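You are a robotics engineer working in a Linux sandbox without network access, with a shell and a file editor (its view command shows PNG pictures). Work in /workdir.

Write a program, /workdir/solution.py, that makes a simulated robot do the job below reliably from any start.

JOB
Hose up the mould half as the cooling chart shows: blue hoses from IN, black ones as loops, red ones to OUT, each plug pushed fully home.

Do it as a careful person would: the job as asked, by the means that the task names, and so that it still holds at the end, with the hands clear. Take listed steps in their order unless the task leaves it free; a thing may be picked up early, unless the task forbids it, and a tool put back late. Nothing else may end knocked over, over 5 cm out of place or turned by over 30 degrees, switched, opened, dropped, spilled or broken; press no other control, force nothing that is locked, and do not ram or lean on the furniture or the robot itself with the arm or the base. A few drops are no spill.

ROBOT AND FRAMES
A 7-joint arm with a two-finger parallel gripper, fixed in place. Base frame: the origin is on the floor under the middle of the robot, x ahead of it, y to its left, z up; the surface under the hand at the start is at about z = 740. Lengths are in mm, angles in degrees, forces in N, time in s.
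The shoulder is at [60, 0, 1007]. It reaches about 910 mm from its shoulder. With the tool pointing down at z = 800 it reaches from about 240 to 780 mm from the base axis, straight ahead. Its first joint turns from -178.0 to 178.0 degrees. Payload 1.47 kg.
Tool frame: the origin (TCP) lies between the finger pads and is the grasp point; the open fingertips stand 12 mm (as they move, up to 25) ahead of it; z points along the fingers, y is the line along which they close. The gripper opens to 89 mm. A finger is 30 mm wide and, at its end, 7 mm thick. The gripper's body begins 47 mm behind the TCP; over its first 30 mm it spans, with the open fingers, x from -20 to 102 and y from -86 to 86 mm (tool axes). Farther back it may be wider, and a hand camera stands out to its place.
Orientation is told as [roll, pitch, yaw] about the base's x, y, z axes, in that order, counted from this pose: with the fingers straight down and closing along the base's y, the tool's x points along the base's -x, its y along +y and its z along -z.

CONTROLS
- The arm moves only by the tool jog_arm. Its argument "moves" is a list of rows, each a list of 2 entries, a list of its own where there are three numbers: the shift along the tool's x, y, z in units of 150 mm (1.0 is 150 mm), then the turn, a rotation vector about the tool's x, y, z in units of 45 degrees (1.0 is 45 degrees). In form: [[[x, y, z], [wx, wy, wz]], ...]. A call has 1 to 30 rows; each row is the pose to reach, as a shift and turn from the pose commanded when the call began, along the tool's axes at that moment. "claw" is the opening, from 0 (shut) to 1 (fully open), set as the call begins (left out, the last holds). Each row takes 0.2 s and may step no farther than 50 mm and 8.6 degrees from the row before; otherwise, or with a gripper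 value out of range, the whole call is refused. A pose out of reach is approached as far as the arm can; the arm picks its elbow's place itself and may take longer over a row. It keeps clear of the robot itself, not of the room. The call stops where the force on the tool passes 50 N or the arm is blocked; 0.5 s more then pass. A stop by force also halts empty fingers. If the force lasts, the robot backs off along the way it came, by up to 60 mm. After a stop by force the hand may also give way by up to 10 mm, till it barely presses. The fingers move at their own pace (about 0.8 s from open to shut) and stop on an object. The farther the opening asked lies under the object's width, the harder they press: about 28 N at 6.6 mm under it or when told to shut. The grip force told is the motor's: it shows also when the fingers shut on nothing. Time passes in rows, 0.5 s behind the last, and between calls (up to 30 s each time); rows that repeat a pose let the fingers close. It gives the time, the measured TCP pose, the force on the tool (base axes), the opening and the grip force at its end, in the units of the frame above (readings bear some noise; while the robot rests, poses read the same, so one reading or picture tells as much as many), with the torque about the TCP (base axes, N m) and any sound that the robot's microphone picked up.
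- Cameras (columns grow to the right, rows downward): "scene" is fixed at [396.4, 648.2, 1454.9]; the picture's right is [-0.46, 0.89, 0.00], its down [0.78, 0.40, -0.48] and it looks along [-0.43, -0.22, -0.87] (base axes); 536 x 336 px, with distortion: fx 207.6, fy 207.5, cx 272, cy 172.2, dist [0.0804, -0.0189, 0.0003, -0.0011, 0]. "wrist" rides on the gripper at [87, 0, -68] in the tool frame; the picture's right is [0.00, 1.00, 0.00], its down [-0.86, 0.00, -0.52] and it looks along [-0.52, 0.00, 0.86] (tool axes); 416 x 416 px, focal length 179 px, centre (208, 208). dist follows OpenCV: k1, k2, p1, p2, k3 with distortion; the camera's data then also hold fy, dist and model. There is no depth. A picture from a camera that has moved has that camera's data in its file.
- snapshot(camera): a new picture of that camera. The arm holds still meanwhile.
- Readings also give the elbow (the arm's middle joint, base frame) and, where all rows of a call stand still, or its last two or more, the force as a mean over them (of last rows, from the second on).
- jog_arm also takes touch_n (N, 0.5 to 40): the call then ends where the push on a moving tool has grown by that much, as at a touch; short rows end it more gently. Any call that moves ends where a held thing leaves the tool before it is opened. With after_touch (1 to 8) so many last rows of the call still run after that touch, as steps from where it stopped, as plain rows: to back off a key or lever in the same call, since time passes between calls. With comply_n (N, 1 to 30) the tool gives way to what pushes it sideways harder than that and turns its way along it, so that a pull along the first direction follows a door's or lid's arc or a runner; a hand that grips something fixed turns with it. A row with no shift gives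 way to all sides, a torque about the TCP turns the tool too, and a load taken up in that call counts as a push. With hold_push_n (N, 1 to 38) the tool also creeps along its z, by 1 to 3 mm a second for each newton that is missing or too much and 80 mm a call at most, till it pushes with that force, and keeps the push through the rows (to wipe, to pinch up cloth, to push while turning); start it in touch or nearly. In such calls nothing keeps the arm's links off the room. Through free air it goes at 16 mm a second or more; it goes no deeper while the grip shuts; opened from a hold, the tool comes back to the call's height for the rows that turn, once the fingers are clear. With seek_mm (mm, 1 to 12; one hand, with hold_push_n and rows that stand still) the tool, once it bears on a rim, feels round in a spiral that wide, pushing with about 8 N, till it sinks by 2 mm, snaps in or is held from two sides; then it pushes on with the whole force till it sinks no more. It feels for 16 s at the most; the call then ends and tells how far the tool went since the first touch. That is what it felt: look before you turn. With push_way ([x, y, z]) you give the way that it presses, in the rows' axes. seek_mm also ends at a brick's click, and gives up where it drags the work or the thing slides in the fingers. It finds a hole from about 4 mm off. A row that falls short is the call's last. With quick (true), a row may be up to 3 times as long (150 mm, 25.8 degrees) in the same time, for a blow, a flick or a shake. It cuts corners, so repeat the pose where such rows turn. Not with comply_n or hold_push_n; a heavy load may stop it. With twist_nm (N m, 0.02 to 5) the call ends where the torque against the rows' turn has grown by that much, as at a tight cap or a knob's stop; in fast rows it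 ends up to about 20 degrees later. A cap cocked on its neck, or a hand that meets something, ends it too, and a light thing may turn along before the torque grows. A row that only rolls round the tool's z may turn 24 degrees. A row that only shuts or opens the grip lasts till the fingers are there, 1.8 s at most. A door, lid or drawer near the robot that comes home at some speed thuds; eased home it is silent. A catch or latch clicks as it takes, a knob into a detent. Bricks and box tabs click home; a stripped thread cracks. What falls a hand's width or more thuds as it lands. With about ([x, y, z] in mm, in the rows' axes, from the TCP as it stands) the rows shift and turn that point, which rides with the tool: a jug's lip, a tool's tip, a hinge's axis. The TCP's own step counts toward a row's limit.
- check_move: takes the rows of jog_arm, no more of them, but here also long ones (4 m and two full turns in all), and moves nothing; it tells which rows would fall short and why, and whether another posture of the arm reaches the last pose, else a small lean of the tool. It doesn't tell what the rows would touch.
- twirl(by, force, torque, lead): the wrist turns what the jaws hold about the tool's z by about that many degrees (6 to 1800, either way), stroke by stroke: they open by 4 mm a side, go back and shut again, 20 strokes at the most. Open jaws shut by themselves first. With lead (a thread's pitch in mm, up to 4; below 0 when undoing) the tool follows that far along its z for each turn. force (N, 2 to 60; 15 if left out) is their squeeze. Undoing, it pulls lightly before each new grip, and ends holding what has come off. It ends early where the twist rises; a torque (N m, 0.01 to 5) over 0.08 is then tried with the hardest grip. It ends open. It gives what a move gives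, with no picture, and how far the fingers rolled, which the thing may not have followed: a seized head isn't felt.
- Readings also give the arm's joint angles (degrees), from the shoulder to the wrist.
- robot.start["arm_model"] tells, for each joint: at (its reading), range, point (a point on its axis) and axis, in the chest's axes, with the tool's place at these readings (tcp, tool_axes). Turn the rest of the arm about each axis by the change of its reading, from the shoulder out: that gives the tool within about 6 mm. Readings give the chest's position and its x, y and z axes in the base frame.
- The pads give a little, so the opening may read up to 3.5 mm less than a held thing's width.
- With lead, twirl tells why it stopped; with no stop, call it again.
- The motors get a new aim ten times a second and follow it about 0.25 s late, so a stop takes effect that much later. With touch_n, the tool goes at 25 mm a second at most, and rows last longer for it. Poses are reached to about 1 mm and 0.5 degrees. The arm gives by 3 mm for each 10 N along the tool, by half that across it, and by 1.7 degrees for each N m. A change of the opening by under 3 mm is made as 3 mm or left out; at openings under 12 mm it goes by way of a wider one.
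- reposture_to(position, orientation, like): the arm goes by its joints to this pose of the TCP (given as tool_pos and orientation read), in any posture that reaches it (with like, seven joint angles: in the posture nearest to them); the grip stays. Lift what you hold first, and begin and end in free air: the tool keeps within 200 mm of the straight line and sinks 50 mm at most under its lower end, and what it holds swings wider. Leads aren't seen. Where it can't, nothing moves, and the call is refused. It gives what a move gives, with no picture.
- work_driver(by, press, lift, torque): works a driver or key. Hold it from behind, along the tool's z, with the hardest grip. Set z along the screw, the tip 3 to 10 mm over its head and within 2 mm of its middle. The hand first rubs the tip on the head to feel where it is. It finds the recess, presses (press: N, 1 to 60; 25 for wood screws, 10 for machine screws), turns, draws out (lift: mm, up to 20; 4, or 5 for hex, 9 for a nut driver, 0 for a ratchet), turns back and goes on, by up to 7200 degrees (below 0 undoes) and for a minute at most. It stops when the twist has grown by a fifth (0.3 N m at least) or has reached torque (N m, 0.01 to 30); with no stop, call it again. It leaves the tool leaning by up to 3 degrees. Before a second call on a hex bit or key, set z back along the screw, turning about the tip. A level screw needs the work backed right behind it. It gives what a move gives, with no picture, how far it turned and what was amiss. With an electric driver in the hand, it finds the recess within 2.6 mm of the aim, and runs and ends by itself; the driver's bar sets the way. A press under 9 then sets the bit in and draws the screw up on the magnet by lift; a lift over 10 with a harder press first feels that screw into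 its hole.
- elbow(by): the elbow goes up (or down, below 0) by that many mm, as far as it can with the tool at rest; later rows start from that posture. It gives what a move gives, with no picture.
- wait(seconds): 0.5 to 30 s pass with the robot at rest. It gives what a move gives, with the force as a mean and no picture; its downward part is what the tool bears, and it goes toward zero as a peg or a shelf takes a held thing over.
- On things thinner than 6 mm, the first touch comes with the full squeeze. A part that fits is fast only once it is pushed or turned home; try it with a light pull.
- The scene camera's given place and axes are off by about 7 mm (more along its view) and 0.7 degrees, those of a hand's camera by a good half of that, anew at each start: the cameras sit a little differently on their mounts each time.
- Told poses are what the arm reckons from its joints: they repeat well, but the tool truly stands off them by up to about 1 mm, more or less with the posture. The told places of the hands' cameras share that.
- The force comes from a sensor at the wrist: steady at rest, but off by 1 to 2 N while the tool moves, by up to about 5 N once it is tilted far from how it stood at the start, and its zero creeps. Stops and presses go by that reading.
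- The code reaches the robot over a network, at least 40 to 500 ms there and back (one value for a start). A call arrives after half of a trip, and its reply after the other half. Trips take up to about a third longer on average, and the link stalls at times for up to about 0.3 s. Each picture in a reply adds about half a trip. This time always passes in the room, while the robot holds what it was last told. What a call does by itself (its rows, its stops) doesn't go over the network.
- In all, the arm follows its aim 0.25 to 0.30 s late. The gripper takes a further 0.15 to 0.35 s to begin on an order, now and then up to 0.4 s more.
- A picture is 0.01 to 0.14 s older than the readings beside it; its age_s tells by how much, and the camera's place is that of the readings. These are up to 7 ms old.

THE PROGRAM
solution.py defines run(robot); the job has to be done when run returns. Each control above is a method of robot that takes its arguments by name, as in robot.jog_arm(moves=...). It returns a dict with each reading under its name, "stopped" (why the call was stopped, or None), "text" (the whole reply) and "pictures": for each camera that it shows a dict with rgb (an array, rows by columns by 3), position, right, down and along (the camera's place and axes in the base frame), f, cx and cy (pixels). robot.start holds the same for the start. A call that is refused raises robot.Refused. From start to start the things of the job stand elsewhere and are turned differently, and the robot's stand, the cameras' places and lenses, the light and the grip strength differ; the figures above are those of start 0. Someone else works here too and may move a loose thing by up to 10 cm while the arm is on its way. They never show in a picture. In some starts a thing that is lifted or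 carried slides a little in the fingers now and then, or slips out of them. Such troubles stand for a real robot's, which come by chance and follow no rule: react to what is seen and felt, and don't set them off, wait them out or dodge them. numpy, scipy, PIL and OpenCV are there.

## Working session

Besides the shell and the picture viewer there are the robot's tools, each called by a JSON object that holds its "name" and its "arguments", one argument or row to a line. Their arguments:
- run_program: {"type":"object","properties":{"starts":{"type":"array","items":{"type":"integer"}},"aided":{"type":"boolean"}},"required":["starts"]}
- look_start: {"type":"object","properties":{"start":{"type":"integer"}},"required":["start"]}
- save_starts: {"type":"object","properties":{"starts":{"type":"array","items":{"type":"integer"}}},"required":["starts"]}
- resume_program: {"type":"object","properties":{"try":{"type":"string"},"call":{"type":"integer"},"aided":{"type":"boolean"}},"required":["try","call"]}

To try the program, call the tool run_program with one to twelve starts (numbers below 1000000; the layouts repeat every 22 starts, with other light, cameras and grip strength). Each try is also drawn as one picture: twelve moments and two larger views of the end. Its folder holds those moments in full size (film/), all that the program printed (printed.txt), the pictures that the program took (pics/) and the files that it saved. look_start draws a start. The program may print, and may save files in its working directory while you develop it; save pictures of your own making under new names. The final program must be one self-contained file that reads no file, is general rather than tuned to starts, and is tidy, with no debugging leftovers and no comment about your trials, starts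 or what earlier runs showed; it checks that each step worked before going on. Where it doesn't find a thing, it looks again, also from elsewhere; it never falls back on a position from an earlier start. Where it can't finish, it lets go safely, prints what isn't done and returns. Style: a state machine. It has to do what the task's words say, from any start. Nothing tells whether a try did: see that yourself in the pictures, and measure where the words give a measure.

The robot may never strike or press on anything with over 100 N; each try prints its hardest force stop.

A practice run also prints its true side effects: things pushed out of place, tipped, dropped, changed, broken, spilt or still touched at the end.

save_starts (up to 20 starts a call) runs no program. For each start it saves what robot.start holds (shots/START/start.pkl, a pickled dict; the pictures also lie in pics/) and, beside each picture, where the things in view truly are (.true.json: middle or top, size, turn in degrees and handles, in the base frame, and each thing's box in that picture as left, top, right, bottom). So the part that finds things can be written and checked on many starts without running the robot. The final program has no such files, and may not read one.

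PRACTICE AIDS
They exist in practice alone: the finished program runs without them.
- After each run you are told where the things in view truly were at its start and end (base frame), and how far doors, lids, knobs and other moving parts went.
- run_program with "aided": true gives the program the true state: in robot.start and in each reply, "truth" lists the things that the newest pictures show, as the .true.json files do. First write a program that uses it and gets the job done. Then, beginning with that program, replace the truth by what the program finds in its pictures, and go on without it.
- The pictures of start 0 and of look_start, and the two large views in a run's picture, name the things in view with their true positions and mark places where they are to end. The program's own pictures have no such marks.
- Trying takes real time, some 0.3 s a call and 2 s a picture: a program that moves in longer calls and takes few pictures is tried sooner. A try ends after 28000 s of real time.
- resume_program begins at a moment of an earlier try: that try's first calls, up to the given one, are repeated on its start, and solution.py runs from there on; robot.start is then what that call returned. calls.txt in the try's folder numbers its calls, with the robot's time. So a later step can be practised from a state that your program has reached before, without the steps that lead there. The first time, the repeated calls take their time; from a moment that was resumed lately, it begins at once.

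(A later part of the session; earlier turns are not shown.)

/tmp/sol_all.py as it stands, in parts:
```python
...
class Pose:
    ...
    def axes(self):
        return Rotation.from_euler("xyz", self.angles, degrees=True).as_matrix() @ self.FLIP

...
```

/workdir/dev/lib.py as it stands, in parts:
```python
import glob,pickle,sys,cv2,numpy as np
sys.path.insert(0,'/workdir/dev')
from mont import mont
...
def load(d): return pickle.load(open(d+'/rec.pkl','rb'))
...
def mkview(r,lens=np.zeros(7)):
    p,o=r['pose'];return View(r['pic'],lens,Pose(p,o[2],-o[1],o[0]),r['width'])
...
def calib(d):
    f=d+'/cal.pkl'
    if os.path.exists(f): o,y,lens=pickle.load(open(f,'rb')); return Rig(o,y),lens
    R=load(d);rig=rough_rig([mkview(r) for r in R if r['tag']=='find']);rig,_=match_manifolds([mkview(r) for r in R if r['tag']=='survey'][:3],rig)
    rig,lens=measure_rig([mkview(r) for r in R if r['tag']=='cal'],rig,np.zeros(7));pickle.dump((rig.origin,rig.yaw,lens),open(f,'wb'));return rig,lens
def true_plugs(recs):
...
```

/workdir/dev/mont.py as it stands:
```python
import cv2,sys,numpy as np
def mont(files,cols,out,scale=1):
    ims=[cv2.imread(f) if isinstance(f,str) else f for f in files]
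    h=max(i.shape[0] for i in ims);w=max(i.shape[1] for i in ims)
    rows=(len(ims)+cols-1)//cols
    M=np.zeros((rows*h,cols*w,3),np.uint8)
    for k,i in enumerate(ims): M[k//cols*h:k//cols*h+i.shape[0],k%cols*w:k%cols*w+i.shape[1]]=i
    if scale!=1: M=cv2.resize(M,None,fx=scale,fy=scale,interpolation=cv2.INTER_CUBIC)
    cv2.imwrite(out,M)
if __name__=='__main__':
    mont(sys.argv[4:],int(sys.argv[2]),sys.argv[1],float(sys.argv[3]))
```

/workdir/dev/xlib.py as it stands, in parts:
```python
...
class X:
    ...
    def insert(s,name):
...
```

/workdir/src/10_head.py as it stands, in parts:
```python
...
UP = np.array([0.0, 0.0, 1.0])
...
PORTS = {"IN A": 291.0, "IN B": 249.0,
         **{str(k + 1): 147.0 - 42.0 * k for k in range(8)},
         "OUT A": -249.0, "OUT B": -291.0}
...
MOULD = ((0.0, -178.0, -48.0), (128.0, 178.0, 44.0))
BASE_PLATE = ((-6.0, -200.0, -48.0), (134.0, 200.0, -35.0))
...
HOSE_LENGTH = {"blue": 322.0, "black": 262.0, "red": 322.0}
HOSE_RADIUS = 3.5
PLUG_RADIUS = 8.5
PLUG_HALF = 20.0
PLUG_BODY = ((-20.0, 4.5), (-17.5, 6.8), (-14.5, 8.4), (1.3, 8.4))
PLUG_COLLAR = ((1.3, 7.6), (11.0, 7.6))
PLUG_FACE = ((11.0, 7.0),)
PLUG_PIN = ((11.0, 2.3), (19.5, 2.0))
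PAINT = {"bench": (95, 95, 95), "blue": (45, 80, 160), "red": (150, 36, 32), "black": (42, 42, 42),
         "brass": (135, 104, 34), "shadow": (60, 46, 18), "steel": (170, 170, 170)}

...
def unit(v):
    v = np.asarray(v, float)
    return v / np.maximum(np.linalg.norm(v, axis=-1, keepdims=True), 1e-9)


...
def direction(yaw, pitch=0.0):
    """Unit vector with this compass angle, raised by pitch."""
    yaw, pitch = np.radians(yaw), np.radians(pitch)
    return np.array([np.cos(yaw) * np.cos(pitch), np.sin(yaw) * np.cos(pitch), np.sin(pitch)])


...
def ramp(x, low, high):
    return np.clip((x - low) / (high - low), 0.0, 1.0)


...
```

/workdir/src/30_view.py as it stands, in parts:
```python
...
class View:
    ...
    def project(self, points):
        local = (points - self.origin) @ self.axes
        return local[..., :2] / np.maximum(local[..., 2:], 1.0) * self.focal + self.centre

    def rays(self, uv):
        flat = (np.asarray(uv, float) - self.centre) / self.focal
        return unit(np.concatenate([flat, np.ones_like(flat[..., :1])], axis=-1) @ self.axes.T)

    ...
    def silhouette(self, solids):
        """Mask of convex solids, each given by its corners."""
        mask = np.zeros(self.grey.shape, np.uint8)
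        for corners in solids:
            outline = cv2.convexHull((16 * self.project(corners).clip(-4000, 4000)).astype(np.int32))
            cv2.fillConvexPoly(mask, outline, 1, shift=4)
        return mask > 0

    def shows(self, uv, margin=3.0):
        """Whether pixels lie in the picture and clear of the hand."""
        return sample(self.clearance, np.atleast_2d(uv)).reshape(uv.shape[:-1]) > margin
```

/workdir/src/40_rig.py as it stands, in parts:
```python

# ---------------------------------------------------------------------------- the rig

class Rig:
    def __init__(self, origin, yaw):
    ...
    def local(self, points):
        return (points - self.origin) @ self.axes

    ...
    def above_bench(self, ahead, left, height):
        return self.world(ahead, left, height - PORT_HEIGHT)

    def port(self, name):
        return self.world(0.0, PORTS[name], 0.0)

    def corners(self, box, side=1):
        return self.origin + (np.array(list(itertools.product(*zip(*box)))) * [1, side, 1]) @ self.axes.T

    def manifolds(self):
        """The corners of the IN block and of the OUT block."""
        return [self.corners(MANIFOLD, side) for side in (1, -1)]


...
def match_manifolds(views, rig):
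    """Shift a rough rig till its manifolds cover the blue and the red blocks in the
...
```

{"name": "run_program", "arguments": {
  "starts": [11,12,13,14,15,16,17,18,19,20,21],
  "aided": true
}}

```text
start 11: the program ran to its end; ended at 63 s after 37 calls; force stops 0; side effects: none; picture: runs/015_start11/film.png
truly, at the start (base frame, mm): blue hose middle [340.0, 559.0, 744.0]; blue hose plug middle [241.0, 710.0, 748.0], turned 31.0 degrees; blue hose plug middle [438.0, 409.0, 748.0], turned -131.0 degrees; blue hose middle [177.0, 481.0, 747.0]; blue hose plug middle [34.0, 591.0, 748.0], turned 46.0 degrees; blue hose plug middle [322.0, 375.0, 748.0], turned -124.0 degrees; black hose middle [146.0, 519.0, 746.0]; black hose plug middle [54.0, 637.0, 748.0], turned 37.0 degrees; black hose plug middle [233.0, 397.0, 748.0], turned -137.0 degrees; black hose middle [476.0, 231.0, 744.0]; black hose plug middle [374.0, 340.0, 748.0], turned 41.0 degrees; black hose plug middle [578.0, 121.0, 748.0], turned -132.0 degrees; red hose middle [502.0, 272.0, 744.0]; red hose plug middle [373.0, 397.0, 748.0], turned 43.0 degrees; red hose plug middle [631.0, 146.0, 748.0], turned 37.0 degrees; red hose middle [655.0, 194.0, 745.0]
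truly, at the end (base frame, mm): blue hose middle [340.0, 559.0, 744.0]; blue hose plug middle [241.0, 710.0, 748.0], turned 31.0 degrees; blue hose middle [177.0, 481.0, 747.0]; blue hose plug middle [34.0, 591.0, 748.0], turned 46.0 degrees; blue hose plug middle [322.0, 375.0, 748.0], turned -124.0 degrees; black hose middle [146.0, 519.0, 746.0]; black hose plug middle [233.0, 397.0, 748.0], turned -137.0 degrees; black hose middle [476.0, 231.0, 744.0]; black hose plug middle [374.0, 340.0, 748.0], turned 41.0 degrees; black hose plug middle [578.0, 121.0, 748.0], turned -132.0 degrees; red hose middle [502.0, 272.0, 744.0]; red hose plug middle [373.0, 397.0, 748.0], turned 43.0 degrees; red hose plug middle [631.0, 146.0, 748.0], turned 37.0 degrees; red hose middle [655.0, 194.0, 745.0]; red hose plug middle [504.0, 293.0, 748.0], turned -121.0 degrees; red hose plug middle [811.0, 105.0, 748.0], turned 61.0 degrees
rig 0 0.94 [-9.   4.9 -1.1] [500.5 452.2 786.9] 44.99

start 12: the program ran to its end; ended at 61 s after 37 calls; force stops 0; side effects: none; picture: runs/015_start12/film.png
truly, at the start (base frame, mm): blue hose middle [309.0, 545.0, 744.0]; blue hose plug middle [222.0, 702.0, 748.0], turned 24.0 degrees; blue hose plug middle [401.0, 390.0, 748.0], turned -149.0 degrees; blue hose middle [312.0, 467.0, 744.0]; blue hose plug middle [209.0, 614.0, 748.0], turned 32.0 degrees; blue hose plug middle [415.0, 319.0, 748.0], turned -125.0 degrees; black hose middle [174.0, 385.0, 744.0]; black hose plug middle [82.0, 503.0, 748.0], turned 36.0 degrees; black hose plug middle [267.0, 267.0, 748.0], turned -137.0 degrees; black hose middle [557.0, 46.0, 745.0]; black hose plug middle [468.0, 166.0, 748.0], turned -134.0 degrees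; black hose plug middle [633.0, -84.0, 748.0], turned 26.0 degrees; red hose middle [478.0, 122.0, 744.0]; red hose plug middle [382.0, 274.0, 748.0], turned 30.0 degrees; red hose plug middle [575.0, -29.0, 748.0], turned 29.0 degrees; red hose middle [586.0, 125.0, 744.0]
truly, at the end (base frame, mm): blue hose middle [309.0, 545.0, 744.0]; blue hose plug middle [222.0, 702.0, 748.0], turned 24.0 degrees; blue hose plug middle [401.0, 390.0, 748.0], turned -149.0 degrees; blue hose middle [312.0, 467.0, 744.0]; blue hose plug middle [209.0, 614.0, 748.0], turned 32.0 degrees; black hose middle [174.0, 385.0, 744.0]; black hose plug middle [82.0, 503.0, 748.0], turned 36.0 degrees; black hose plug middle [267.0, 267.0, 748.0], turned -137.0 degrees; black hose middle [557.0, 46.0, 745.0]; black hose plug middle [633.0, -84.0, 748.0], turned 26.0 degrees; red hose middle [478.0, 122.0, 744.0]; red hose plug middle [382.0, 274.0, 748.0], turned 30.0 degrees; red hose middle [586.0, 125.0, 744.0]; red hose plug middle [706.0, -9.0, 748.0], turned -139.0 degrees; cooling chart middle [710.0, 572.0, 915.0], turned -50.0 degrees
rig 0 0.93 [-9.7 -5.5 -1.3] [501.3 382.  786.7] 44.98

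start 13: the program ran to its end; ended at 63 s after 43 calls; force stops 0; side effects: none; picture: runs/015_start13/film.png
truly, at the start (base frame, mm): blue hose middle [366.0, 406.0, 744.0]; blue hose plug middle [244.0, 537.0, 748.0], turned 40.0 degrees; blue hose plug middle [489.0, 274.0, 748.0], turned -121.0 degrees; blue hose middle [291.0, 267.0, 744.0]; blue hose plug middle [166.0, 396.0, 748.0], turned 41.0 degrees; blue hose plug middle [417.0, 138.0, 748.0], turned -121.0 degrees; black hose middle [220.0, 287.0, 744.0]; black hose plug middle [101.0, 377.0, 748.0], turned 51.0 degrees; black hose plug middle [340.0, 196.0, 748.0], turned -122.0 degrees; black hose middle [633.0, -22.0, 744.0]; black hose plug middle [506.0, 57.0, 748.0], turned 56.0 degrees; black hose plug middle [760.0, -102.0, 748.0], turned -116.0 degrees; red hose middle [514.0, 164.0, 745.0]; red hose plug middle [403.0, 304.0, 748.0], turned 43.0 degrees; red hose plug middle [614.0, 15.0, 748.0], turned -140.0 degrees; red hose middle [591.0, 103.0, 747.0]
truly, at the end (base frame, mm): blue hose middle [366.0, 406.0, 744.0]; blue hose plug middle [244.0, 537.0, 748.0], turned 40.0 degrees; blue hose plug middle [489.0, 274.0, 748.0], turned -121.0 degrees; blue hose middle [291.0, 267.0, 744.0]; blue hose plug middle [166.0, 396.0, 748.0], turned 41.0 degrees; blue hose plug middle [417.0, 138.0, 748.0], turned -121.0 degrees; black hose middle [220.0, 287.0, 744.0]; black hose plug middle [101.0, 377.0, 748.0], turned 51.0 degrees; black hose plug middle [340.0, 196.0, 748.0], turned -122.0 degrees; black hose middle [633.0, -22.0, 744.0]; black hose plug middle [506.0, 57.0, 748.0], turned 56.0 degrees; black hose plug middle [760.0, -102.0, 748.0],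 turned -116.0 degrees; red hose middle [514.0, 164.0, 745.0]; red hose plug middle [403.0, 304.0, 748.0], turned 43.0 degrees; red hose plug middle [614.0, 15.0, 748.0], turned -140.0 degrees; red hose middle [591.0, 103.0, 747.0]
trouble 13 the arm fell short of its aim (not reached) [174.4, 2.8, -161.2, 136.6, 37.9, 37.2, -175.5] (np.float64(29.189377468979757), np.float64(6.634479863112288))
trouble 14 the arm fell short of its aim (not reached) [176.4, 7.4, -151.4, 141.6, 35.2, 36.4, -175.0] (np.float64(73.2557881173524), np.float64(12.572563325715794))
rig 0 0.93 [-8.2 -2.  -1.1] [501.4 312.6 786.9] 45.06

start 14: the program ran to its end; ended at 59 s after 37 calls; force stops 0; side effects: none; picture: runs/015_start14/film.png
truly, at the start (base frame, mm): blue hose middle [252.0, 526.0, 744.0]; blue hose plug middle [137.0, 665.0, 748.0], turned 37.0 degrees; blue hose plug middle [367.0, 388.0, 748.0], turned -124.0 degrees; blue hose middle [141.0, 512.0, 745.0]; blue hose plug middle [41.0, 660.0, 748.0], turned -151.0 degrees; blue hose plug middle [272.0, 392.0, 748.0], turned 53.0 degrees; black hose middle [184.0, 366.0, 744.0]; black hose plug middle [57.0, 445.0, 748.0], turned 56.0 degrees; black hose plug middle [311.0, 286.0, 748.0], turned -116.0 degrees; black hose middle [418.0, 64.0, 744.0]; black hose plug middle [310.0, 167.0, 748.0], turned 45.0 degrees; black hose plug middle [526.0, -39.0, 748.0], turned -129.0 degrees; red hose middle [446.0, 171.0, 744.0]; red hose plug middle [344.0, 319.0, 748.0], turned 32.0 degrees; red hose plug middle [548.0, 23.0, 748.0], turned 30.0 degrees; red hose middle [540.0, 117.0, 744.0]
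truly, at the end (base frame, mm): blue hose middle [252.0, 526.0, 744.0]; blue hose plug middle [137.0, 665.0, 748.0], turned 37.0 degrees; blue hose plug middle [367.0, 388.0, 748.0], turned -124.0 degrees; blue hose middle [141.0, 512.0, 745.0]; blue hose plug middle [41.0, 660.0, 748.0], turned -151.0 degrees; blue hose plug middle [272.0, 392.0, 748.0], turned 53.0 degrees; black hose middle [184.0, 366.0, 744.0]; black hose plug middle [57.0, 445.0, 748.0], turned 56.0 degrees; black hose plug middle [311.0, 286.0, 748.0], turned -116.0 degrees; black hose middle [418.0, 64.0, 744.0]; black hose plug middle [310.0, 167.0, 748.0], turned 45.0 degrees; black hose plug middle [526.0, -39.0, 748.0], turned -129.0 degrees; red hose middle [446.0, 171.0, 744.0]; red hose plug middle [344.0, 319.0, 748.0], turned 32.0 degrees; red hose plug middle [548.0, 23.0, 748.0], turned 30.0 degrees; red hose middle [540.0, 117.0, 744.0]
rig 0 0.89 [-8.2 -3.6 -0.3] [430.3 382.4 787.7] 45.04

start 15: the program ran to its end; ended at 55 s after 37 calls; force stops 0; side effects: none; picture: runs/015_start15/film.png
truly, at the start (base frame, mm): blue hose middle [245.0, 582.0, 744.0]; blue hose plug middle [115.0, 707.0, 748.0], turned 44.0 degrees; blue hose plug middle [376.0, 458.0, 748.0], turned -118.0 degrees; blue hose middle [191.0, 480.0, 744.0]; blue hose plug middle [56.0, 597.0, 748.0], turned -119.0 degrees; blue hose plug middle [313.0, 348.0, 748.0], turned 12.0 degrees; black hose middle [165.0, 456.0, 747.0]; black hose plug middle [32.0, 521.0, 748.0], turned -121.0 degrees; black hose plug middle [310.0, 432.0, 748.0], turned 79.0 degrees; black hose middle [400.0, 203.0, 744.0]; black hose plug middle [304.0, 318.0, 748.0], turned 38.0 degrees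; black hose plug middle [495.0, 88.0, 748.0], turned -135.0 degrees; red hose middle [635.0, 134.0, 744.0]; red hose plug middle [538.0, 285.0, 748.0], turned -147.0 degrees; red hose plug middle [731.0, -18.0, 748.0], turned 33.0 degrees; red hose middle [597.0, 214.0, 747.0]
truly, at the end (base frame, mm): blue hose middle [245.0, 582.0, 744.0]; blue hose plug middle [115.0, 707.0, 748.0], turned 44.0 degrees; blue hose plug middle [376.0, 458.0, 748.0], turned -118.0 degrees; blue hose middle [191.0, 480.0, 744.0]; blue hose plug middle [56.0, 597.0, 748.0], turned -119.0 degrees; blue hose plug middle [313.0, 348.0, 748.0], turned 12.0 degrees; black hose middle [165.0, 456.0, 747.0]; black hose plug middle [32.0, 521.0, 748.0], turned -121.0 degrees; black hose plug middle [310.0, 432.0, 748.0], turned 79.0 degrees; black hose middle [400.0, 203.0, 744.0]; black hose plug middle [304.0, 318.0, 748.0], turned 38.0 degrees; black hose plug middle [495.0, 88.0, 748.0], turned -135.0 degrees; red hose middle [635.0, 134.0, 744.0]; red hose plug middle [731.0, -18.0, 748.0], turned 33.0 degrees; red hose middle [597.0, 214.0, 747.0]; red hose plug middle [472.0, 341.0, 748.0], turned 35.0 degrees
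rig 0 0.98 [-5.9 -4.7 -0.5] [465.3 417.6 787.5] 45.09

start 16: the program ran to its end; ended at 69 s after 47 calls; force stops 0; side effects: none; picture: runs/015_start16/film.png
truly, at the start (base frame, mm): blue hose middle [282.0, 413.0, 744.0]; blue hose plug middle [399.0, 276.0, 748.0], turned -124.0 degrees; blue hose middle [202.0, 470.0, 744.0]; blue hose plug middle [320.0, 334.0, 748.0], turned -124.0 degrees; black hose middle [208.0, 403.0, 744.0]; black hose plug middle [307.0, 290.0, 748.0], turned -134.0 degrees; black hose middle [497.0, 93.0, 744.0]; black hose plug middle [390.0, 198.0, 748.0], turned 44.0 degrees; black hose plug middle [604.0, -12.0, 748.0], turned -129.0 degrees; red hose middle [527.0, 244.0, 745.0]; red hose plug middle [430.0, 395.0, 748.0], turned -146.0 degrees; red hose plug middle [641.0, 105.0, 748.0], turned 44.0 degrees; red hose middle [604.0, 128.0, 748.0]; red hose plug middle [563.0, 303.0, 748.0], turned 11.0 degrees; red hose plug middle [649.0, -47.0, 748.0], turned -161.0 degrees
truly, at the end (base frame, mm): blue hose middle [282.0, 413.0, 744.0]; blue hose plug middle [165.0, 550.0, 748.0], turned 38.0 degrees; blue hose plug middle [399.0, 276.0, 748.0], turned -124.0 degrees; blue hose middle [202.0, 470.0, 744.0]; blue hose plug middle [320.0, 334.0, 748.0], turned -124.0 degrees; black hose middle [208.0, 403.0, 744.0]; black hose plug middle [307.0, 290.0, 748.0], turned -134.0 degrees; black hose middle [497.0, 93.0, 744.0]; black hose plug middle [390.0, 198.0, 748.0], turned 44.0 degrees; black hose plug middle [604.0, -12.0, 748.0], turned -129.0 degrees; red hose middle [527.0, 244.0, 745.0]; red hose plug middle [430.0, 395.0, 748.0], turned -146.0 degrees; red hose plug middle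 [641.0, 105.0, 748.0], turned 44.0 degrees; red hose middle [604.0, 128.0, 748.0]; red hose plug middle [563.0, 303.0, 748.0], turned 11.0 degrees; red hose plug middle [649.0, -47.0, 748.0], turned -161.0 degrees
rig 0 0.98 [-7.2 -6.1 -0.3] [501.  381.9 787.7] 45.05

start 17: the program ran to its end; ended at 74 s after 43 calls; force stops 0; side effects: none; picture: runs/015_start17/film.png
truly, at the start (base frame, mm): blue hose middle [324.0, 435.0, 745.0]; blue hose plug middle [213.0, 577.0, 748.0], turned -140.0 degrees; blue hose plug middle [438.0, 296.0, 748.0], turned 38.0 degrees; blue hose middle [190.0, 439.0, 745.0]; blue hose plug middle [41.0, 535.0, 748.0], turned 64.0 degrees; blue hose plug middle [313.0, 310.0, 748.0], turned -142.0 degrees; black hose middle [186.0, 323.0, 744.0]; black hose plug middle [69.0, 416.0, 748.0], turned 49.0 degrees; black hose plug middle [302.0, 229.0, 748.0], turned -124.0 degrees; black hose middle [499.0, 33.0, 744.0]; black hose plug middle [395.0, 141.0, 748.0], turned 42.0 degrees; black hose plug middle [602.0, -76.0, 748.0], turned -131.0 degrees; red hose middle [663.0, 23.0, 744.0]; red hose plug middle [507.0, 113.0, 748.0], turned 57.0 degrees; red hose middle [618.0, 101.0, 744.0]; red hose plug middle [471.0, 204.0, 748.0], turned 52.0 degrees
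truly, at the end (base frame, mm): blue hose middle [324.0, 435.0, 745.0]; blue hose plug middle [213.0, 577.0, 748.0], turned -140.0 degrees; blue hose plug middle [438.0, 296.0, 748.0], turned 38.0 degrees; blue hose middle [190.0, 439.0, 745.0]; blue hose plug middle [41.0, 535.0, 748.0], turned 64.0 degrees; blue hose plug middle [313.0, 310.0, 748.0], turned -142.0 degrees; black hose middle [186.0, 323.0, 744.0]; black hose plug middle [69.0, 416.0, 748.0], turned 49.0 degrees; black hose plug middle [302.0, 229.0, 748.0], turned -124.0 degrees; black hose middle [499.0, 33.0, 744.0]; red hose middle [663.0, 23.0, 744.0]; red hose plug middle [507.0, 113.0, 748.0], turned 57.0 degrees; red hose middle [618.0, 101.0, 744.0]; red hose plug middle [471.0, 204.0, 748.0], turned 52.0 degrees; red hose plug middle [764.0, -3.0, 748.0], turned 50.0 degrees; cooling chart middle [720.0, 510.0, 915.0], turned -43.0 degrees
trouble 13 the arm fell short of its aim (not reached) [171.4, 1.9, -158.5, 135.4, 36.7, 38.4, -175.0] (np.float64(28.6462539849855), np.float64(7.044623330552565))
trouble 14 the arm fell short of its aim (not reached) [171.7, 3.2, -156.8, 137.0, 37.1, 37.7, -175.7] (np.float64(146.06533930379612), np.float64(23.55985972377592))
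rig 0 0.98 [-8.7 -2.1 -0.1] [501.3 311.3 787.9] 44.92

start 18: the program ran to its end; ended at 58 s after 37 calls; force stops 0; side effects: none; picture: runs/015_start18/film.png
truly, at the start (base frame, mm): blue hose middle [372.0, 388.0, 744.0]; blue hose plug middle [245.0, 516.0, 748.0], turned 42.0 degrees; blue hose plug middle [499.0, 261.0, 748.0], turned -119.0 degrees; blue hose middle [282.0, 301.0, 747.0]; blue hose plug middle [111.0, 345.0, 748.0], turned 79.0 degrees; blue hose plug middle [435.0, 210.0, 748.0], turned -128.0 degrees; black hose middle [202.0, 366.0, 744.0]; black hose plug middle [113.0, 487.0, 748.0], turned 37.0 degrees; black hose plug middle [292.0, 247.0, 748.0], turned -143.0 degrees; black hose middle [472.0, 81.0, 744.0]; black hose plug middle [373.0, 194.0, 748.0], turned 39.0 degrees; black hose plug middle [570.0, -32.0, 748.0], turned -134.0 degrees; red hose middle [715.0, -22.0, 744.0]; red hose plug middle [569.0, 83.0, 748.0], turned 52.0 degrees; red hose middle [684.0, 31.0, 744.0]; red hose plug middle [539.0, 138.0, 748.0], turned 51.0 degrees
truly, at the end (base frame, mm): blue hose middle [372.0, 388.0, 744.0]; blue hose plug middle [245.0, 516.0, 748.0], turned 42.0 degrees; blue hose plug middle [499.0, 261.0, 748.0], turned -119.0 degrees; blue hose middle [282.0, 301.0, 747.0]; blue hose plug middle [111.0, 345.0, 748.0], turned 79.0 degrees; blue hose plug middle [435.0, 210.0, 748.0], turned -128.0 degrees; black hose middle [202.0, 366.0, 744.0]; black hose plug middle [292.0, 247.0, 748.0], turned -143.0 degrees; black hose middle [472.0, 81.0, 744.0]; black hose plug middle [373.0, 194.0, 748.0], turned 39.0 degrees; black hose plug middle [570.0, -32.0, 748.0], turned -134.0 degrees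; red hose middle [715.0, -22.0, 744.0]; red hose plug middle [569.0, 83.0, 748.0], turned 52.0 degrees; red hose middle [684.0, 31.0, 744.0]; red hose plug middle [539.0, 138.0, 748.0], turned 51.0 degrees; red hose plug middle [829.0, -75.0, 748.0], turned 49.0 degrees
rig 0 0.94 [-10.   -3.1  -0.9] [536.4 276.1 787.1] 44.98

start 19: the program ran to its end; ended at 68 s after 37 calls; force stops 0; side effects: none; picture: runs/015_start19/film.png
truly, at the start (base frame, mm): blue hose middle [267.0, 589.0, 744.0]; blue hose plug middle [158.0, 732.0, 748.0], turned 38.0 degrees; blue hose plug middle [376.0, 446.0, 748.0], turned -139.0 degrees; blue hose middle [225.0, 557.0, 744.0]; blue hose plug middle [116.0, 700.0, 748.0], turned 34.0 degrees; blue hose plug middle [333.0, 414.0, 748.0], turned -127.0 degrees; black hose middle [155.0, 464.0, 744.0]; black hose plug middle [41.0, 561.0, 748.0], turned 48.0 degrees; black hose plug middle [268.0, 366.0, 748.0], turned -126.0 degrees; black hose middle [356.0, 210.0, 744.0]; black hose plug middle [240.0, 305.0, 748.0], turned 49.0 degrees; black hose plug middle [471.0, 114.0, 748.0], turned -124.0 degrees; red hose middle [480.0, 157.0, 744.0]; red hose plug middle [343.0, 274.0, 748.0], turned 47.0 degrees; red hose plug middle [618.0, 41.0, 748.0], turned 45.0 degrees; red hose middle [544.0, 258.0, 744.0]
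truly, at the end (base frame, mm): blue hose middle [267.0, 589.0, 744.0]; blue hose plug middle [158.0, 732.0, 748.0], turned 38.0 degrees; blue hose plug middle [376.0, 446.0, 748.0], turned -139.0 degrees; blue hose middle [225.0, 557.0, 744.0]; blue hose plug middle [116.0, 700.0, 748.0], turned 34.0 degrees; blue hose plug middle [333.0, 414.0, 748.0], turned -127.0 degrees; black hose middle [155.0, 464.0, 744.0]; black hose plug middle [41.0, 561.0, 748.0], turned 48.0 degrees; black hose plug middle [268.0, 366.0, 748.0], turned -126.0 degrees; black hose middle [356.0, 210.0, 744.0]; black hose plug middle [240.0, 305.0, 748.0], turned 49.0 degrees; black hose plug middle [471.0, 114.0, 748.0], turned -124.0 degrees; red hose middle [480.0, 157.0, 744.0]; red hose plug middle [343.0, 274.0, 748.0], turned 47.0 degrees; red hose plug middle [618.0, 41.0, 748.0], turned 45.0 degrees; red hose middle [544.0, 258.0, 744.0]
rig 0 0.94 [-9.5 -6.1  1.7] [430.1 452.6 789.7] 44.99

start 20: the program ran to its end; ended at 67 s after 45 calls; force stops 0; side effects: none; picture: runs/015_start20/film.png
truly, at the start (base frame, mm): blue hose middle [499.0, 90.0, 747.0]; blue hose plug middle [468.0, 265.0, 748.0], turned -147.0 degrees; blue hose plug middle [495.0, -89.0, 748.0], turned -9.0 degrees; blue hose middle [476.0, 122.0, 744.0]; blue hose plug middle [531.0, 293.0, 748.0], turned -21.0 degrees; blue hose plug middle [424.0, -50.0, 748.0], turned 168.0 degrees; black hose middle [401.0, 254.0, 744.0]; black hose plug middle [407.0, 404.0, 748.0], turned -4.0 degrees; black hose plug middle [394.0, 105.0, 748.0], turned -177.0 degrees; black hose middle [319.0, -213.0, 750.0]; black hose plug middle [344.0, -66.0, 748.0], turned -14.0 degrees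; black hose plug middle [300.0, -362.0, 748.0], turned 177.0 degrees; red hose middle [352.0, -220.0, 745.0]; red hose plug middle [291.0, -51.0, 748.0], turned 20.0 degrees; red hose plug middle [392.0, -395.0, 748.0], turned -169.0 degrees; red hose middle [456.0, -374.0, 744.0]
truly, at the end (base frame, mm): blue hose middle [499.0, 90.0, 747.0]; blue hose plug middle [468.0, 265.0, 748.0], turned -147.0 degrees; blue hose plug middle [495.0, -89.0, 748.0], turned -9.0 degrees; blue hose middle [476.0, 122.0, 744.0]; blue hose plug middle [531.0, 293.0, 748.0], turned -21.0 degrees; black hose middle [401.0, 254.0, 744.0]; black hose plug middle [407.0, 404.0, 748.0], turned -4.0 degrees; black hose plug middle [394.0, 105.0, 748.0], turned -177.0 degrees; black hose middle [319.0, -213.0, 750.0]; black hose plug middle [344.0, -66.0, 748.0], turned -14.0 degrees; red hose middle [352.0, -220.0, 745.0]; red hose plug middle [291.0, -51.0, 748.0], turned 20.0 degrees; red hose plug middle [492.0, -198.0, 748.0], turned -14.0 degrees; cooling chart middle [801.0, 0.0, 915.0], turned -89.0 degrees
rig 1 0.9 [-11.5  -0.4   1.1] [524.7 -84.2 789.1] 0.09

start 21: the program ran to its end; ended at 70 s after 45 calls; force stops 0; side effects: none; picture: runs/015_start21/film.png
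truly, at the start (base frame, mm): blue hose middle [227.0, 573.0, 744.0]; blue hose plug middle [321.0, 420.0, 748.0], turned -133.0 degrees; blue hose middle [221.0, 423.0, 744.0]; blue hose plug middle [103.0, 558.0, 748.0], turned 38.0 degrees; blue hose plug middle [340.0, 288.0, 748.0], turned -134.0 degrees; black hose middle [154.0, 476.0, 746.0]; black hose plug middle [37.0, 570.0, 748.0], turned 51.0 degrees; black hose plug middle [267.0, 378.0, 748.0], turned -116.0 degrees; black hose middle [398.0, 161.0, 744.0]; black hose plug middle [277.0, 249.0, 748.0], turned 52.0 degrees; black hose plug middle [519.0, 73.0, 748.0], turned -121.0 degrees; red hose middle [596.0, 113.0, 744.0]; red hose plug middle [434.0, 190.0, 748.0], turned 62.0 degrees; red hose plug middle [758.0, 36.0, 748.0], turned 60.0 degrees; red hose middle [652.0, 204.0, 744.0]; red hose plug middle [493.0, 287.0, 748.0], turned 60.0 degrees
truly, at the end (base frame, mm): blue hose middle [227.0, 573.0, 744.0]; blue hose plug middle [134.0, 727.0, 748.0], turned 29.0 degrees; blue hose plug middle [321.0, 420.0, 748.0], turned -133.0 degrees; blue hose middle [221.0, 423.0, 744.0]; blue hose plug middle [103.0, 558.0, 748.0], turned 38.0 degrees; blue hose plug middle [340.0, 288.0, 748.0], turned -134.0 degrees; black hose middle [154.0, 476.0, 746.0]; black hose plug middle [37.0, 570.0, 748.0], turned 51.0 degrees; black hose plug middle [267.0, 378.0, 748.0], turned -116.0 degrees; black hose middle [398.0, 161.0, 744.0]; black hose plug middle [277.0, 249.0, 748.0], turned 52.0 degrees; black hose plug middle [519.0, 73.0, 748.0], turned -121.0 degrees; red hose middle [596.0, 113.0, 744.0]; red hose plug middle [434.0, 190.0, 748.0], turned 62.0 degrees; red hose plug middle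 [758.0, 36.0, 748.0], turned 60.0 degrees; red hose middle [652.0, 204.0, 744.0]
rig 0 0.91 [-10.5  -0.    0. ] [465.9 417.4 788. ] 45.03
```

```bash
cd /workdir
cat > src/50_plugs.py <<'E'


# ---------------------------------------------------------------------------- plugs

def shades(rgb, ground):
    """How much each pixel has the colour of each hose, and of brass.  Black is told by
    how much darker than the ground a pixel is."""
    red, green, blue = np.moveaxis(rgb, 2, 0)
    shade = {"brass": ramp((green - blue) / (green + blue + 12.0), 0.05, 0.33),
             "red": ramp((red - green) / (red + green + 12.0), 0.13, 0.44),
             "blue": ramp((blue - red) / (blue + red + 12.0), 0.10, 0.46)}
    shade["red"] *= 1.0 - ramp(shade["brass"], 0.3, 0.9)
    coloured = ramp(sum(shade.values()), 0.0, 0.5)
    shade["black"] = ramp(1.0 - rgb.mean(axis=2) / ground, 0.24, 0.54) * (1.0 - coloured)
    return shade


class Sight:
    """A picture sorted into the colours of the hoses and the brass of their plugs.
    For each colour, `shade` tells how much a pixel has it and `known` whether the pixel
    can tell at all, which it cannot on the hand or on a like-coloured part of the rig."""

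    def __init__(self, view, rig):
        self.view = view
        size = int(np.clip(45.0 * view.focal / (view.origin[2] - rig.bench), 15, 75)) | 1
        ground = cv2.morphologyEx(cv2.GaussianBlur(view.grey, (0, 0), 1.0), cv2.MORPH_CLOSE,
                                  np.ones((size, size), np.uint8))
        self.shade = shades(cv2.GaussianBlur(view.rgb, (0, 0), 0.5), ground)

        def beside(solids):
            mask = cv2.dilate(view.silhouette(solids).astype(np.uint8), np.ones((5, 5), np.uint8))
            return ((mask == 0) & (view.clearance > 2.0)).astype(np.float32)

        blocks = rig.manifolds()
        self.known = {"brass": beside([]), "blue": beside(blocks[:1]), "red": beside(blocks[1:]),
                      "black": beside(blocks + [rig.corners(MOULD), rig.corners(BASE_PLATE)])}


class Plug:
    def __init__(self, colour, centre, yaw, pitch=0.0, quality=0.0):
        self.colour, self.centre = colour, np.array(centre, float)
        self.yaw, self.pitch, self.quality = float(yaw), float(pitch), quality
        self.axis = direction(yaw, pitch)

    def at(self, along):
        return self.centre + np.multiply.outer(along, self.axis)

    def rings(self, profile):
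        side = direction(self.yaw + 90.0)
        circle = OCTAGON @ np.array([side, np.cross(self.axis, side)])
        return np.concatenate([self.at(along) + radius * circle for along, radius in profile])


class PlugPatch:
    """The part of one picture round a plug, for comparing with drawings of it."""

    FINE = 4

    def __init__(self, sight, plug):
        self.view = sight.view
        around = plug.rings(((-23.0, 5.0), (-17.0, 13.0), (14.0, 13.0)))
        uv = self.view.project(around)
        limit = np.array(self.view.grey.shape[::-1])
        self.low = np.clip(np.floor(uv.min(axis=0)) - 3, 0, limit - 4).astype(int)
        high = np.clip(np.ceil(uv.max(axis=0)) + 4, self.low + 4, limit).astype(int)
        self.size = high - self.low
        window = (slice(self.low[1], high[1]), slice(self.low[0], high[0]))
        self.shade = np.stack([sight.shade[c][window] for c in (plug.colour, "brass")])
        self.weight = np.stack([sight.known[c][window] for c in (plug.colour, "brass")])
        others = sum(sight.shade[c][window] for c in ("blue", "red") if c != plug.colour)
        self.weight *= (1.0 - ramp(others, 0.2, 0.7)) * self.view.silhouette([around])[window]

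    def draw(self, plug):
        """The shades of its own colour and of brass that a plug gives.  The camera blurs
        colour more than brightness."""
        stub = ((-30.0, HOSE_RADIUS), (-20.0, HOSE_RADIUS))
        layers = [(stub, plug.colour), (PLUG_BODY, plug.colour), (PLUG_COLLAR, "brass"),
                  (PLUG_FACE, "dull brass"), (PLUG_PIN, "steel")]
        if (self.view.origin - plug.centre) @ plug.axis < PLUG_COLLAR[0][0]:
            layers.reverse()
        canvas = np.full((*(self.size[::-1] * self.FINE), 3), PAINT["bench"], np.uint8)
        for profile, colour in layers:
            uv = (self.view.project(plug.rings(profile)) - self.low + 0.5) * self.FINE - 0.5
            outline = cv2.convexHull((16 * uv.clip(-8000, 8000)).astype(np.int32))
            cv2.fillConvexPoly(canvas, outline, PAINT[colour], shift=4)
        rgb = cv2.resize(canvas, self.size.tolist(), interpolation=cv2.INTER_AREA).astype(np.float32)
        tint = rgb - (rgb @ np.float32([0.3, 0.59, 0.11]))[..., None]
        rgb = cv2.GaussianBlur(rgb - tint, (0, 0), 0.7) + cv2.GaussianBlur(tint, (0, 0), 1.2)
        shade = shades(rgb, 1.1 * PAINT["bench"][0])
        return np.stack([shade[plug.colour], shade["brass"]])

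    def errors(self, plug):
        return (self.weight * (self.draw(plug) - self.shade)).ravel()

    def likeness(self, plug):
        """For body and collar: the sums that correlate the drawing with the picture."""
        drawn, seen = self.draw(plug) * self.weight, self.shade * self.weight
        return [(a * b).sum(axis=(1, 2)) for a, b in ((drawn, seen), (drawn, drawn), (seen, seen))]


def fit_plug(sights, plug, doubt=(20.0, 20.0, 4.0, 40.0, 8.0), frame=np.eye(3)):
    """Move a plug till its drawing matches the pictures.  The doubt tells how far it may
    stray along the axes of frame, in yaw and in pitch."""
    sights = [s for s in sights if s.view.sees(plug.centre)]
    sights = sorted(sights, key=lambda s: np.linalg.norm(s.view.origin - plug.centre))[:4]
    if not sights:
        return Plug(plug.colour, plug.centre, plug.yaw, plug.pitch)

    def placed(x):
        return Plug(plug.colour, plug.centre + frame @ x[:3], plug.yaw + x[3], plug.pitch + x[4])

    def errors(x):
        return np.concatenate([patch.errors(placed(x)) for patch in patches] + [1.5 * x / doubt])

    x, nudges = np.zeros(5), np.diag([0.6, 0.6, 0.6, 2.5, 2.5])
    for _ in range(7):
        patches = [PlugPatch(sight, placed(x)) for sight in sights]
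        now = errors(x)
        slope = np.column_stack([(errors(x + d) - errors(x - d)) / (2 * d.sum()) for d in nudges])
        step = -np.linalg.solve(slope.T @ slope, slope.T @ now)
        cost, share = min((np.sum(errors(x + share * step) ** 2), share) for share in (3.0, 1.5, 0.6))
        if cost > 0.998 * (now @ now):
            break
        x = x + share * step
    fitted = placed(x)
    both, drawn, seen = np.sum([patch.likeness(fitted) for patch in patches], axis=0)
    fitted.quality = float(np.min(both / np.sqrt((drawn + 1.0) * (np.maximum(seen, 0.5 * drawn) + 1.0))))
    return fitted
E
cat > src/55_scene.py <<'E'


# ---------------------------------------------------------------------------- the bench

class Scene:
    """The space over the bench, cut into cells.  For each colour, a cell tells how far the
    pictures agree that it holds that colour.  Bare bench speaks against it in full;
    another colour only in part, as that may stand in front."""

    CELL = 2.5
    COLOURS = (*HOSE_LENGTH, "brass")

    def __init__(self, sights, rig, low=(-330.0, -620.0), high=(110.0, 620.0)):
        self.sights, self.rig = sights, rig
        self.corner = rig.above_bench(*low, self.CELL)
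        rows, columns = (int((b - a) / self.CELL) + 1 for a, b in zip(low, high))
        votes = np.zeros((2, 40, rows, columns, 4), np.float32)
        for sight in sights:
            view = sight.view
            shade = np.dstack([sight.shade[c] for c in self.COLOURS]).astype(np.float32)
            taken = cv2.morphologyEx(shade.max(axis=2), cv2.MORPH_CLOSE, np.ones((3, 3), np.uint8))[..., None]
            steep = view.rays(np.dstack(np.indices(view.grey.shape)[::-1]))[..., 2:].clip(-1.0, 0.0)
            weight = np.dstack([sight.known[c] for c in self.COLOURS]) * steep ** 2
            ballots = [(weight * part).astype(np.float32)
                       for part in (shade, 1.0 - 0.65 * (taken - shade))]
            lens = np.array([[view.focal, 0, view.centre[0]], [0, view.focal, view.centre[1]], [0, 0, 1]])
            for level in range(votes.shape[1]):
                start = self.corner + level * self.CELL * UP - view.origin
                if start[2] > -20.0:
                    break
                warp = lens @ view.axes.T @ np.column_stack([rig.left, rig.inward, start / self.CELL])
                for tally, ballot in zip(votes, ballots):
                    tally[level] += (300.0 / start[2]) ** 2 * cv2.warpPerspective(
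                        ballot, warp, (columns, rows), flags=cv2.INTER_LINEAR | cv2.WARP_INVERSE_MAP)
        share = votes[0] / (votes[1] + 0.08)
        self.cells = {c: np.ascontiguousarray(share[..., k]) for k, c in enumerate(self.COLOURS)}
        self.cells["any"] = share.sum(axis=3).clip(0.0, 1.0)

    def shade(self, colour, points):
        ahead, left, up = np.moveaxis((points - self.corner) @ self.rig.axes / self.CELL, -1, 0)
        return ndimage.map_coordinates(self.cells[colour], [np.maximum(up, 0.0), ahead, left], order=1)

    def brass_spots(self):
        brass = ndimage.gaussian_filter(self.cells["brass"], 1.2, mode="nearest")
        peaks = np.argwhere((brass > 0.2) & (brass == ndimage.maximum_filter(brass, (7, 3, 3))))
        points = self.corner + self.CELL * peaks[:, [1, 2, 0]] @ self.rig.axes.T
        ahead, left, _ = self.rig.local(points).T
        return points[(ahead < -7.0) | (np.abs(left) > 322.0)]

    def plugs_at(self, spot):
        """For each colour, the plug that fits best with its collar near this spot."""
        angles = list(itertools.product(np.arange(0.0, 360.0, 12.0), (0.0, -25.0, 25.0)))
        frames = np.array([[direction(yaw, pitch), direction(yaw + 90.0)] for yaw, pitch in angles])
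        collars = spot + 3.5 * np.array(list(itertools.product((-1, 0, 1), (-1, 0, 1), (-2, -1, 0, 1))))
        collars[:, 2] = np.maximum(collars[:, 2], self.rig.bench + PLUG_RADIUS)

        def mean(colour, pattern):
            return self.shade(colour, collars[:, None, None] + np.array(pattern) @ frames).mean(axis=2)

        brass = mean("brass", [(1, -4), (1, 0), (1, 4), (3, 0)])
        unlikely = 0.002 * (collars[:, 2:] - self.rig.bench) + 0.15 * np.abs(frames[:, 0, 2])
        for colour in HOSE_LENGTH:
            body = mean(colour, list(itertools.product((-9, -14, -19), (-6, 0, 6))) + [(-24, 0), (-30, 0)])
            beside = mean(colour, [(-12, -12), (-12, 12), (2, 0), (9, 0)])
            score = body * np.sqrt(brass) - 0.2 * beside - unlikely
            place, turn = np.unravel_index(score.argmax(), score.shape)
            yield Plug(colour, collars[place] - 6.0 * frames[turn, 0], *angles[turn], score.max())

    def loose_plugs(self):
        """All plugs that are not in a port."""
        guesses = [plug for spot in self.brass_spots() for plug in self.plugs_at(spot)]
        plugs, tried = [], []
        for guess in sorted(guesses, key=lambda plug: -plug.quality):
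            if guess.quality < 0.15 or any(np.linalg.norm(guess.at(5.0) - other.at(5.0)) < 9.0
                                           for other in plugs + tried):
                continue
            tried.append(guess)
            plug = fit_plug(self.sights, guess)
            if plug.quality > 0.6 and all(np.linalg.norm(plug.at(4.0) - other.at(4.0)) > 10.0
                                          and np.linalg.norm(plug.centre - other.centre) > 10.0
                                          for other in plugs):
                plugs.append(plug)
        return [plug for plug in plugs
                if min(np.linalg.norm(plug.at(11.0) - self.rig.port(name)) for name in PORTS) > 12.0]

    def follow(self, plug, ends, step=8.0, width=500):
        """Follow the hose from a plug to whichever of the ends it leads to.  Gives that end
        (None if it reaches none) and the points along the hose."""
        length, floor = HOSE_LENGTH[plug.colour], self.rig.bench + HOSE_RADIUS
        turns = np.radians(list(itertools.product((-36, -22, -10, 0, 10, 22, 36), (-14, 0, 14))))
        paths = plug.at([-PLUG_HALF + step, -PLUG_HALF])[None]
        scores, best = np.zeros(1), (0.25, None, None)
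        for count in range(1, int(1.07 * length / step) + 1):
            last = unit(paths[:, -1] - paths[:, -2])
            yaw = np.arctan2(last[:, 1:2], last[:, :1]) + turns[:, 0]
            pitch = np.arcsin(last[:, 2:]) + turns[:, 1]
            way = np.dstack([np.cos(yaw) * np.cos(pitch), np.sin(yaw) * np.cos(pitch), np.sin(pitch)])
            tips = paths[:, -1:] + step * way
            tips[..., 2] = np.maximum(tips[..., 2], floor)
            seen = self.shade(plug.colour, np.stack([tips, (tips + paths[:, -1:]) / 2])).mean(axis=0)
            totals = (scores[:, None] + seen - turns ** 2 @ [1.0, 2.5]).ravel()
            order = np.argsort(-totals)
            keys = np.dstack([tips / [3.0, 3.0, 4.0], 2.0 * way]).reshape(-1, 6)[order].round()
            keep = order[np.sort(np.unique(keys, axis=0, return_index=True)[1])[:width]]
            paths = np.concatenate([paths[keep // len(turns)], tips.reshape(-1, 1, 3)[keep]], axis=1)
            scores = totals[keep]
            for end in ends:
                gap = np.linalg.norm(paths[:, -1] - end.at(-PLUG_HALF), axis=1)
                along = unit(paths[:, -1] - paths[:, -2]) @ end.axis
                rating = (scores / count - (gap / 25.0) ** 2 - 0.3 * (1.0 - along)
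                          - ((count * step - length) / 60.0) ** 2)
                if rating.max() > best[0]:
                    best = (rating.max(), end, paths[rating.argmax(), 1:])
            if count == int(length / step):
                likeliest = paths[0, 1:]
        return (best[1], best[2]) if best[1] else (None, likeliest)
E
python3 - <<'E'
h=open('src/10_head.py').read()
h=h.replace('"shadow":','"dull brass":').replace('PAINT = {','OCTAGON = np.array([(np.cos(a), np.sin(a)) for a in np.arange(12) * np.pi / 6])\nPAINT = {').replace('OCTAGON','CIRCLE')
open('src/10_head.py','w').write(h)
s=open('src/50_plugs.py').read().replace('OCTAGON','CIRCLE');open('src/50_plugs.py','w').write(s)
v=open('src/30_view.py').read()
v=v.replace('''

# ---------------------------------------------------------------------------- the rig''','')
v+='''
    def sees(self, point, margin=3.0):
        return (point - self.origin) @ self.axes[:, 2] > 15.0 and self.shows(self.project(point), margin)
'''
open('src/30_view.py','w').write(v)
l=open('dev/lib.py').read()
l=l.replace("rig,_=match_manifolds([mkview(r) for r in R if r['tag']=='survey'][:3],rig)","V=[mkview(r) for r in R if r['tag']=='survey'];rig,_=match_manifolds(V,rig)").replace("if r['tag']=='cal'],rig,np.zeros(7))","if r['tag']=='cal']+V[4:7],rig,np.zeros(7))")
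l+='''
DIRS=[f'/workdir/runs/01{4 if k<11 else 5}_start{k}' for k in range(22)]
def top(sc,scale=1.0):
    c={k:v[:24].max(0) for k,v in sc.cells.items()}
    I=np.full(c['red'].shape+(3,),210.)
    for k,col in (('black',(0,0,0)),('blue',(230,70,0)),('red',(0,0,230)),('brass',(0,190,230))):
        a=ramp(c[k],.3,.8)[...,None];I=I*(1-a)+a*np.array(col)
    I=cv2.resize(I[::-1,::-1].astype(np.uint8),None,fx=scale,fy=scale);H,W=I.shape[:2]
    def px(p):
        a,l,_=((p-sc.corner)@sc.rig.axes/sc.CELL+.5).T*scale;return np.stack([W-l,H-a],-1).round().astype(np.int32)
    for b in sc.rig.manifolds()+[sc.rig.corners(MOULD)]: cv2.polylines(I,[cv2.convexHull(px(b))],True,(90,90,90),1)
    return I,px
'''
open('dev/lib.py','w').write(l)
E
cat > dev/t_scene.py <<'E'
import sys,time; sys.path.insert(0,'/workdir/dev')
from lib import *
E=[];IM=[]
for k in map(int,sys.argv[1:]):
    d=DIRS[k];R=load(d);rig,lens=calib(d);S=[r for r in R if r['tag']=='survey']
    t=time.time();sg=[Sight(mkview(r,lens),rig) for r in S];sc=Scene(sg,rig);t1=time.time();P=sc.loose_plugs();t2=time.time();T=true_plugs(R);out=[]
    for n,c,y,tl in T:
        p=min(P,key=lambda p:np.linalg.norm(p.centre-c));e=p.centre-c
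        if np.linalg.norm(e)>8 or p.colour!=n: out.append(('MISS',n,rig.local(c).round().tolist()));continue
        E.append([e@p.axis,e@direction(p.yaw+90),e[2],p.pitch,p.quality,list(HOSE_LENGTH).index(n)])
    I,px=top(sc,1.25);H={}
    for r in R:
        for t_ in r['truth']:
            if 'corners' in t_: H[tuple(t_['centre'])]=t_
    bad=0
    for p in P:
        cv2.arrowedLine(I,px(p.at(-20.)).tolist(),px(p.at(35.)).tolist(),(0,150,0),1,tipLength=.3)
        e,path=sc.follow(p,[q for q in P if q is not p and q.colour==p.colour])
        ok=e is not None and any(all(min(np.linalg.norm(np.array(c)-q.centre) for c in h['corners'])<25 for q in (p,e)) for h in H.values())
        if not ok: bad+=1;cv2.polylines(I,[px(path)],False,(255,0,255),1)
    cv2.putText(I,str(k),(5,20),0,.6,(0,0,0),2);IM.append(I[25:])
    print(k,len(P),len(T),round(t1-t,1),round(t2-t1,1),round(time.time()-t2,1),'minq',round(min(p.quality for p in P),2),'badtrace',bad,out[:3])
E=np.array(E)
for k in (0,1,2): m=E[:,5]==k;print(np.nanmean(E[m],0).round(2),np.nanstd(E[m],0).round(2))
if len(IM)%2: IM.append(IM[0]*0)
cv2.imwrite(f'dev/s{sys.argv[1]}.png',np.vstack([np.hstack(IM[i:i+2]) for i in range(0,len(IM),2)]))
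E
export OMP_NUM_THREADS=1 OPENBLAS_NUM_THREADS=1; python3 dev/t_scene.py {0..10} > /tmp/o1 2>&1 & python3 dev/t_scene.py {11..21} > /tmp/o2 2>&1; wait; cat /tmp/o1 /tmp/o2
```

```text
0 15 10 1.5 2.4 7.0 minq 0.62 badtrace 3 []
1 12 12 1.5 2.3 5.6 minq 0.89 badtrace 0 []
2 12 10 1.5 2.8 5.7 minq 0.9 badtrace 0 []
3 12 10 1.4 2.2 5.7 minq 0.82 badtrace 0 []
4 13 10 1.3 2.1 6.4 minq 0.86 badtrace 1 []
5 13 10 1.5 2.2 6.6 minq 0.86 badtrace 1 []
6 12 12 1.4 2.5 6.1 minq 0.83 badtrace 0 []
7 15 12 1.5 2.9 7.5 minq 0.62 badtrace 3 []
8 13 10 1.3 2.3 6.4 minq 0.78 badtrace 1 []
9 12 11 1.4 1.9 5.8 minq 0.85 badtrace 0 []
10 13 12 1.6 3.0 8.5 minq 0.69 badtrace 0 []
[-0.53  0.01 -0.11 -3.02  0.92  0.  ] [0.75 0.64 0.99 3.74 0.03 0.  ]
[-0.62  0.01 -0.42 -1.11  0.9   1.  ] [0.84 0.61 1.01 2.41 0.02 0.  ]
[-0.15  0.05 -0.43 -3.1   0.95  2.  ] [0.81 0.63 0.87 3.21 0.02 0.  ]
11 12 12 1.5 2.0 5.7 minq 0.72 badtrace 0 []
12 13 10 1.6 2.2 6.2 minq 0.85 badtrace 1 []
13 12 10 1.5 2.2 6.3 minq 0.87 badtrace 0 []
14 12 10 1.4 2.2 5.9 minq 0.89 badtrace 0 []
15 12 12 1.3 2.1 6.4 minq 0.84 badtrace 1 []
16 12 12 1.5 2.4 6.3 minq 0.85 badtrace 0 []
17 12 12 1.5 2.6 6.7 minq 0.87 badtrace 0 []
18 12 12 1.4 2.0 6.3 minq 0.87 badtrace 0 []
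19 12 12 1.5 2.1 6.6 minq 0.84 badtrace 0 []
20 13 12 1.5 2.5 6.4 minq 0.62 badtrace 0 []
21 15 11 1.7 2.8 10.1 minq 0.71 badtrace 2 []
[-0.46 -0.03 -0.11 -2.07  0.92  0.  ] [0.68 0.68 0.91 3.49 0.05 0.  ]
[-0.74  0.04 -0.32 -1.73  0.9   1.  ] [0.82 0.61 0.86 2.29 0.03 0.  ]
[-0.38 -0.01 -0.04 -2.76  0.94  2.  ] [0.7  0.71 0.8  3.17 0.02 0.  ]
```

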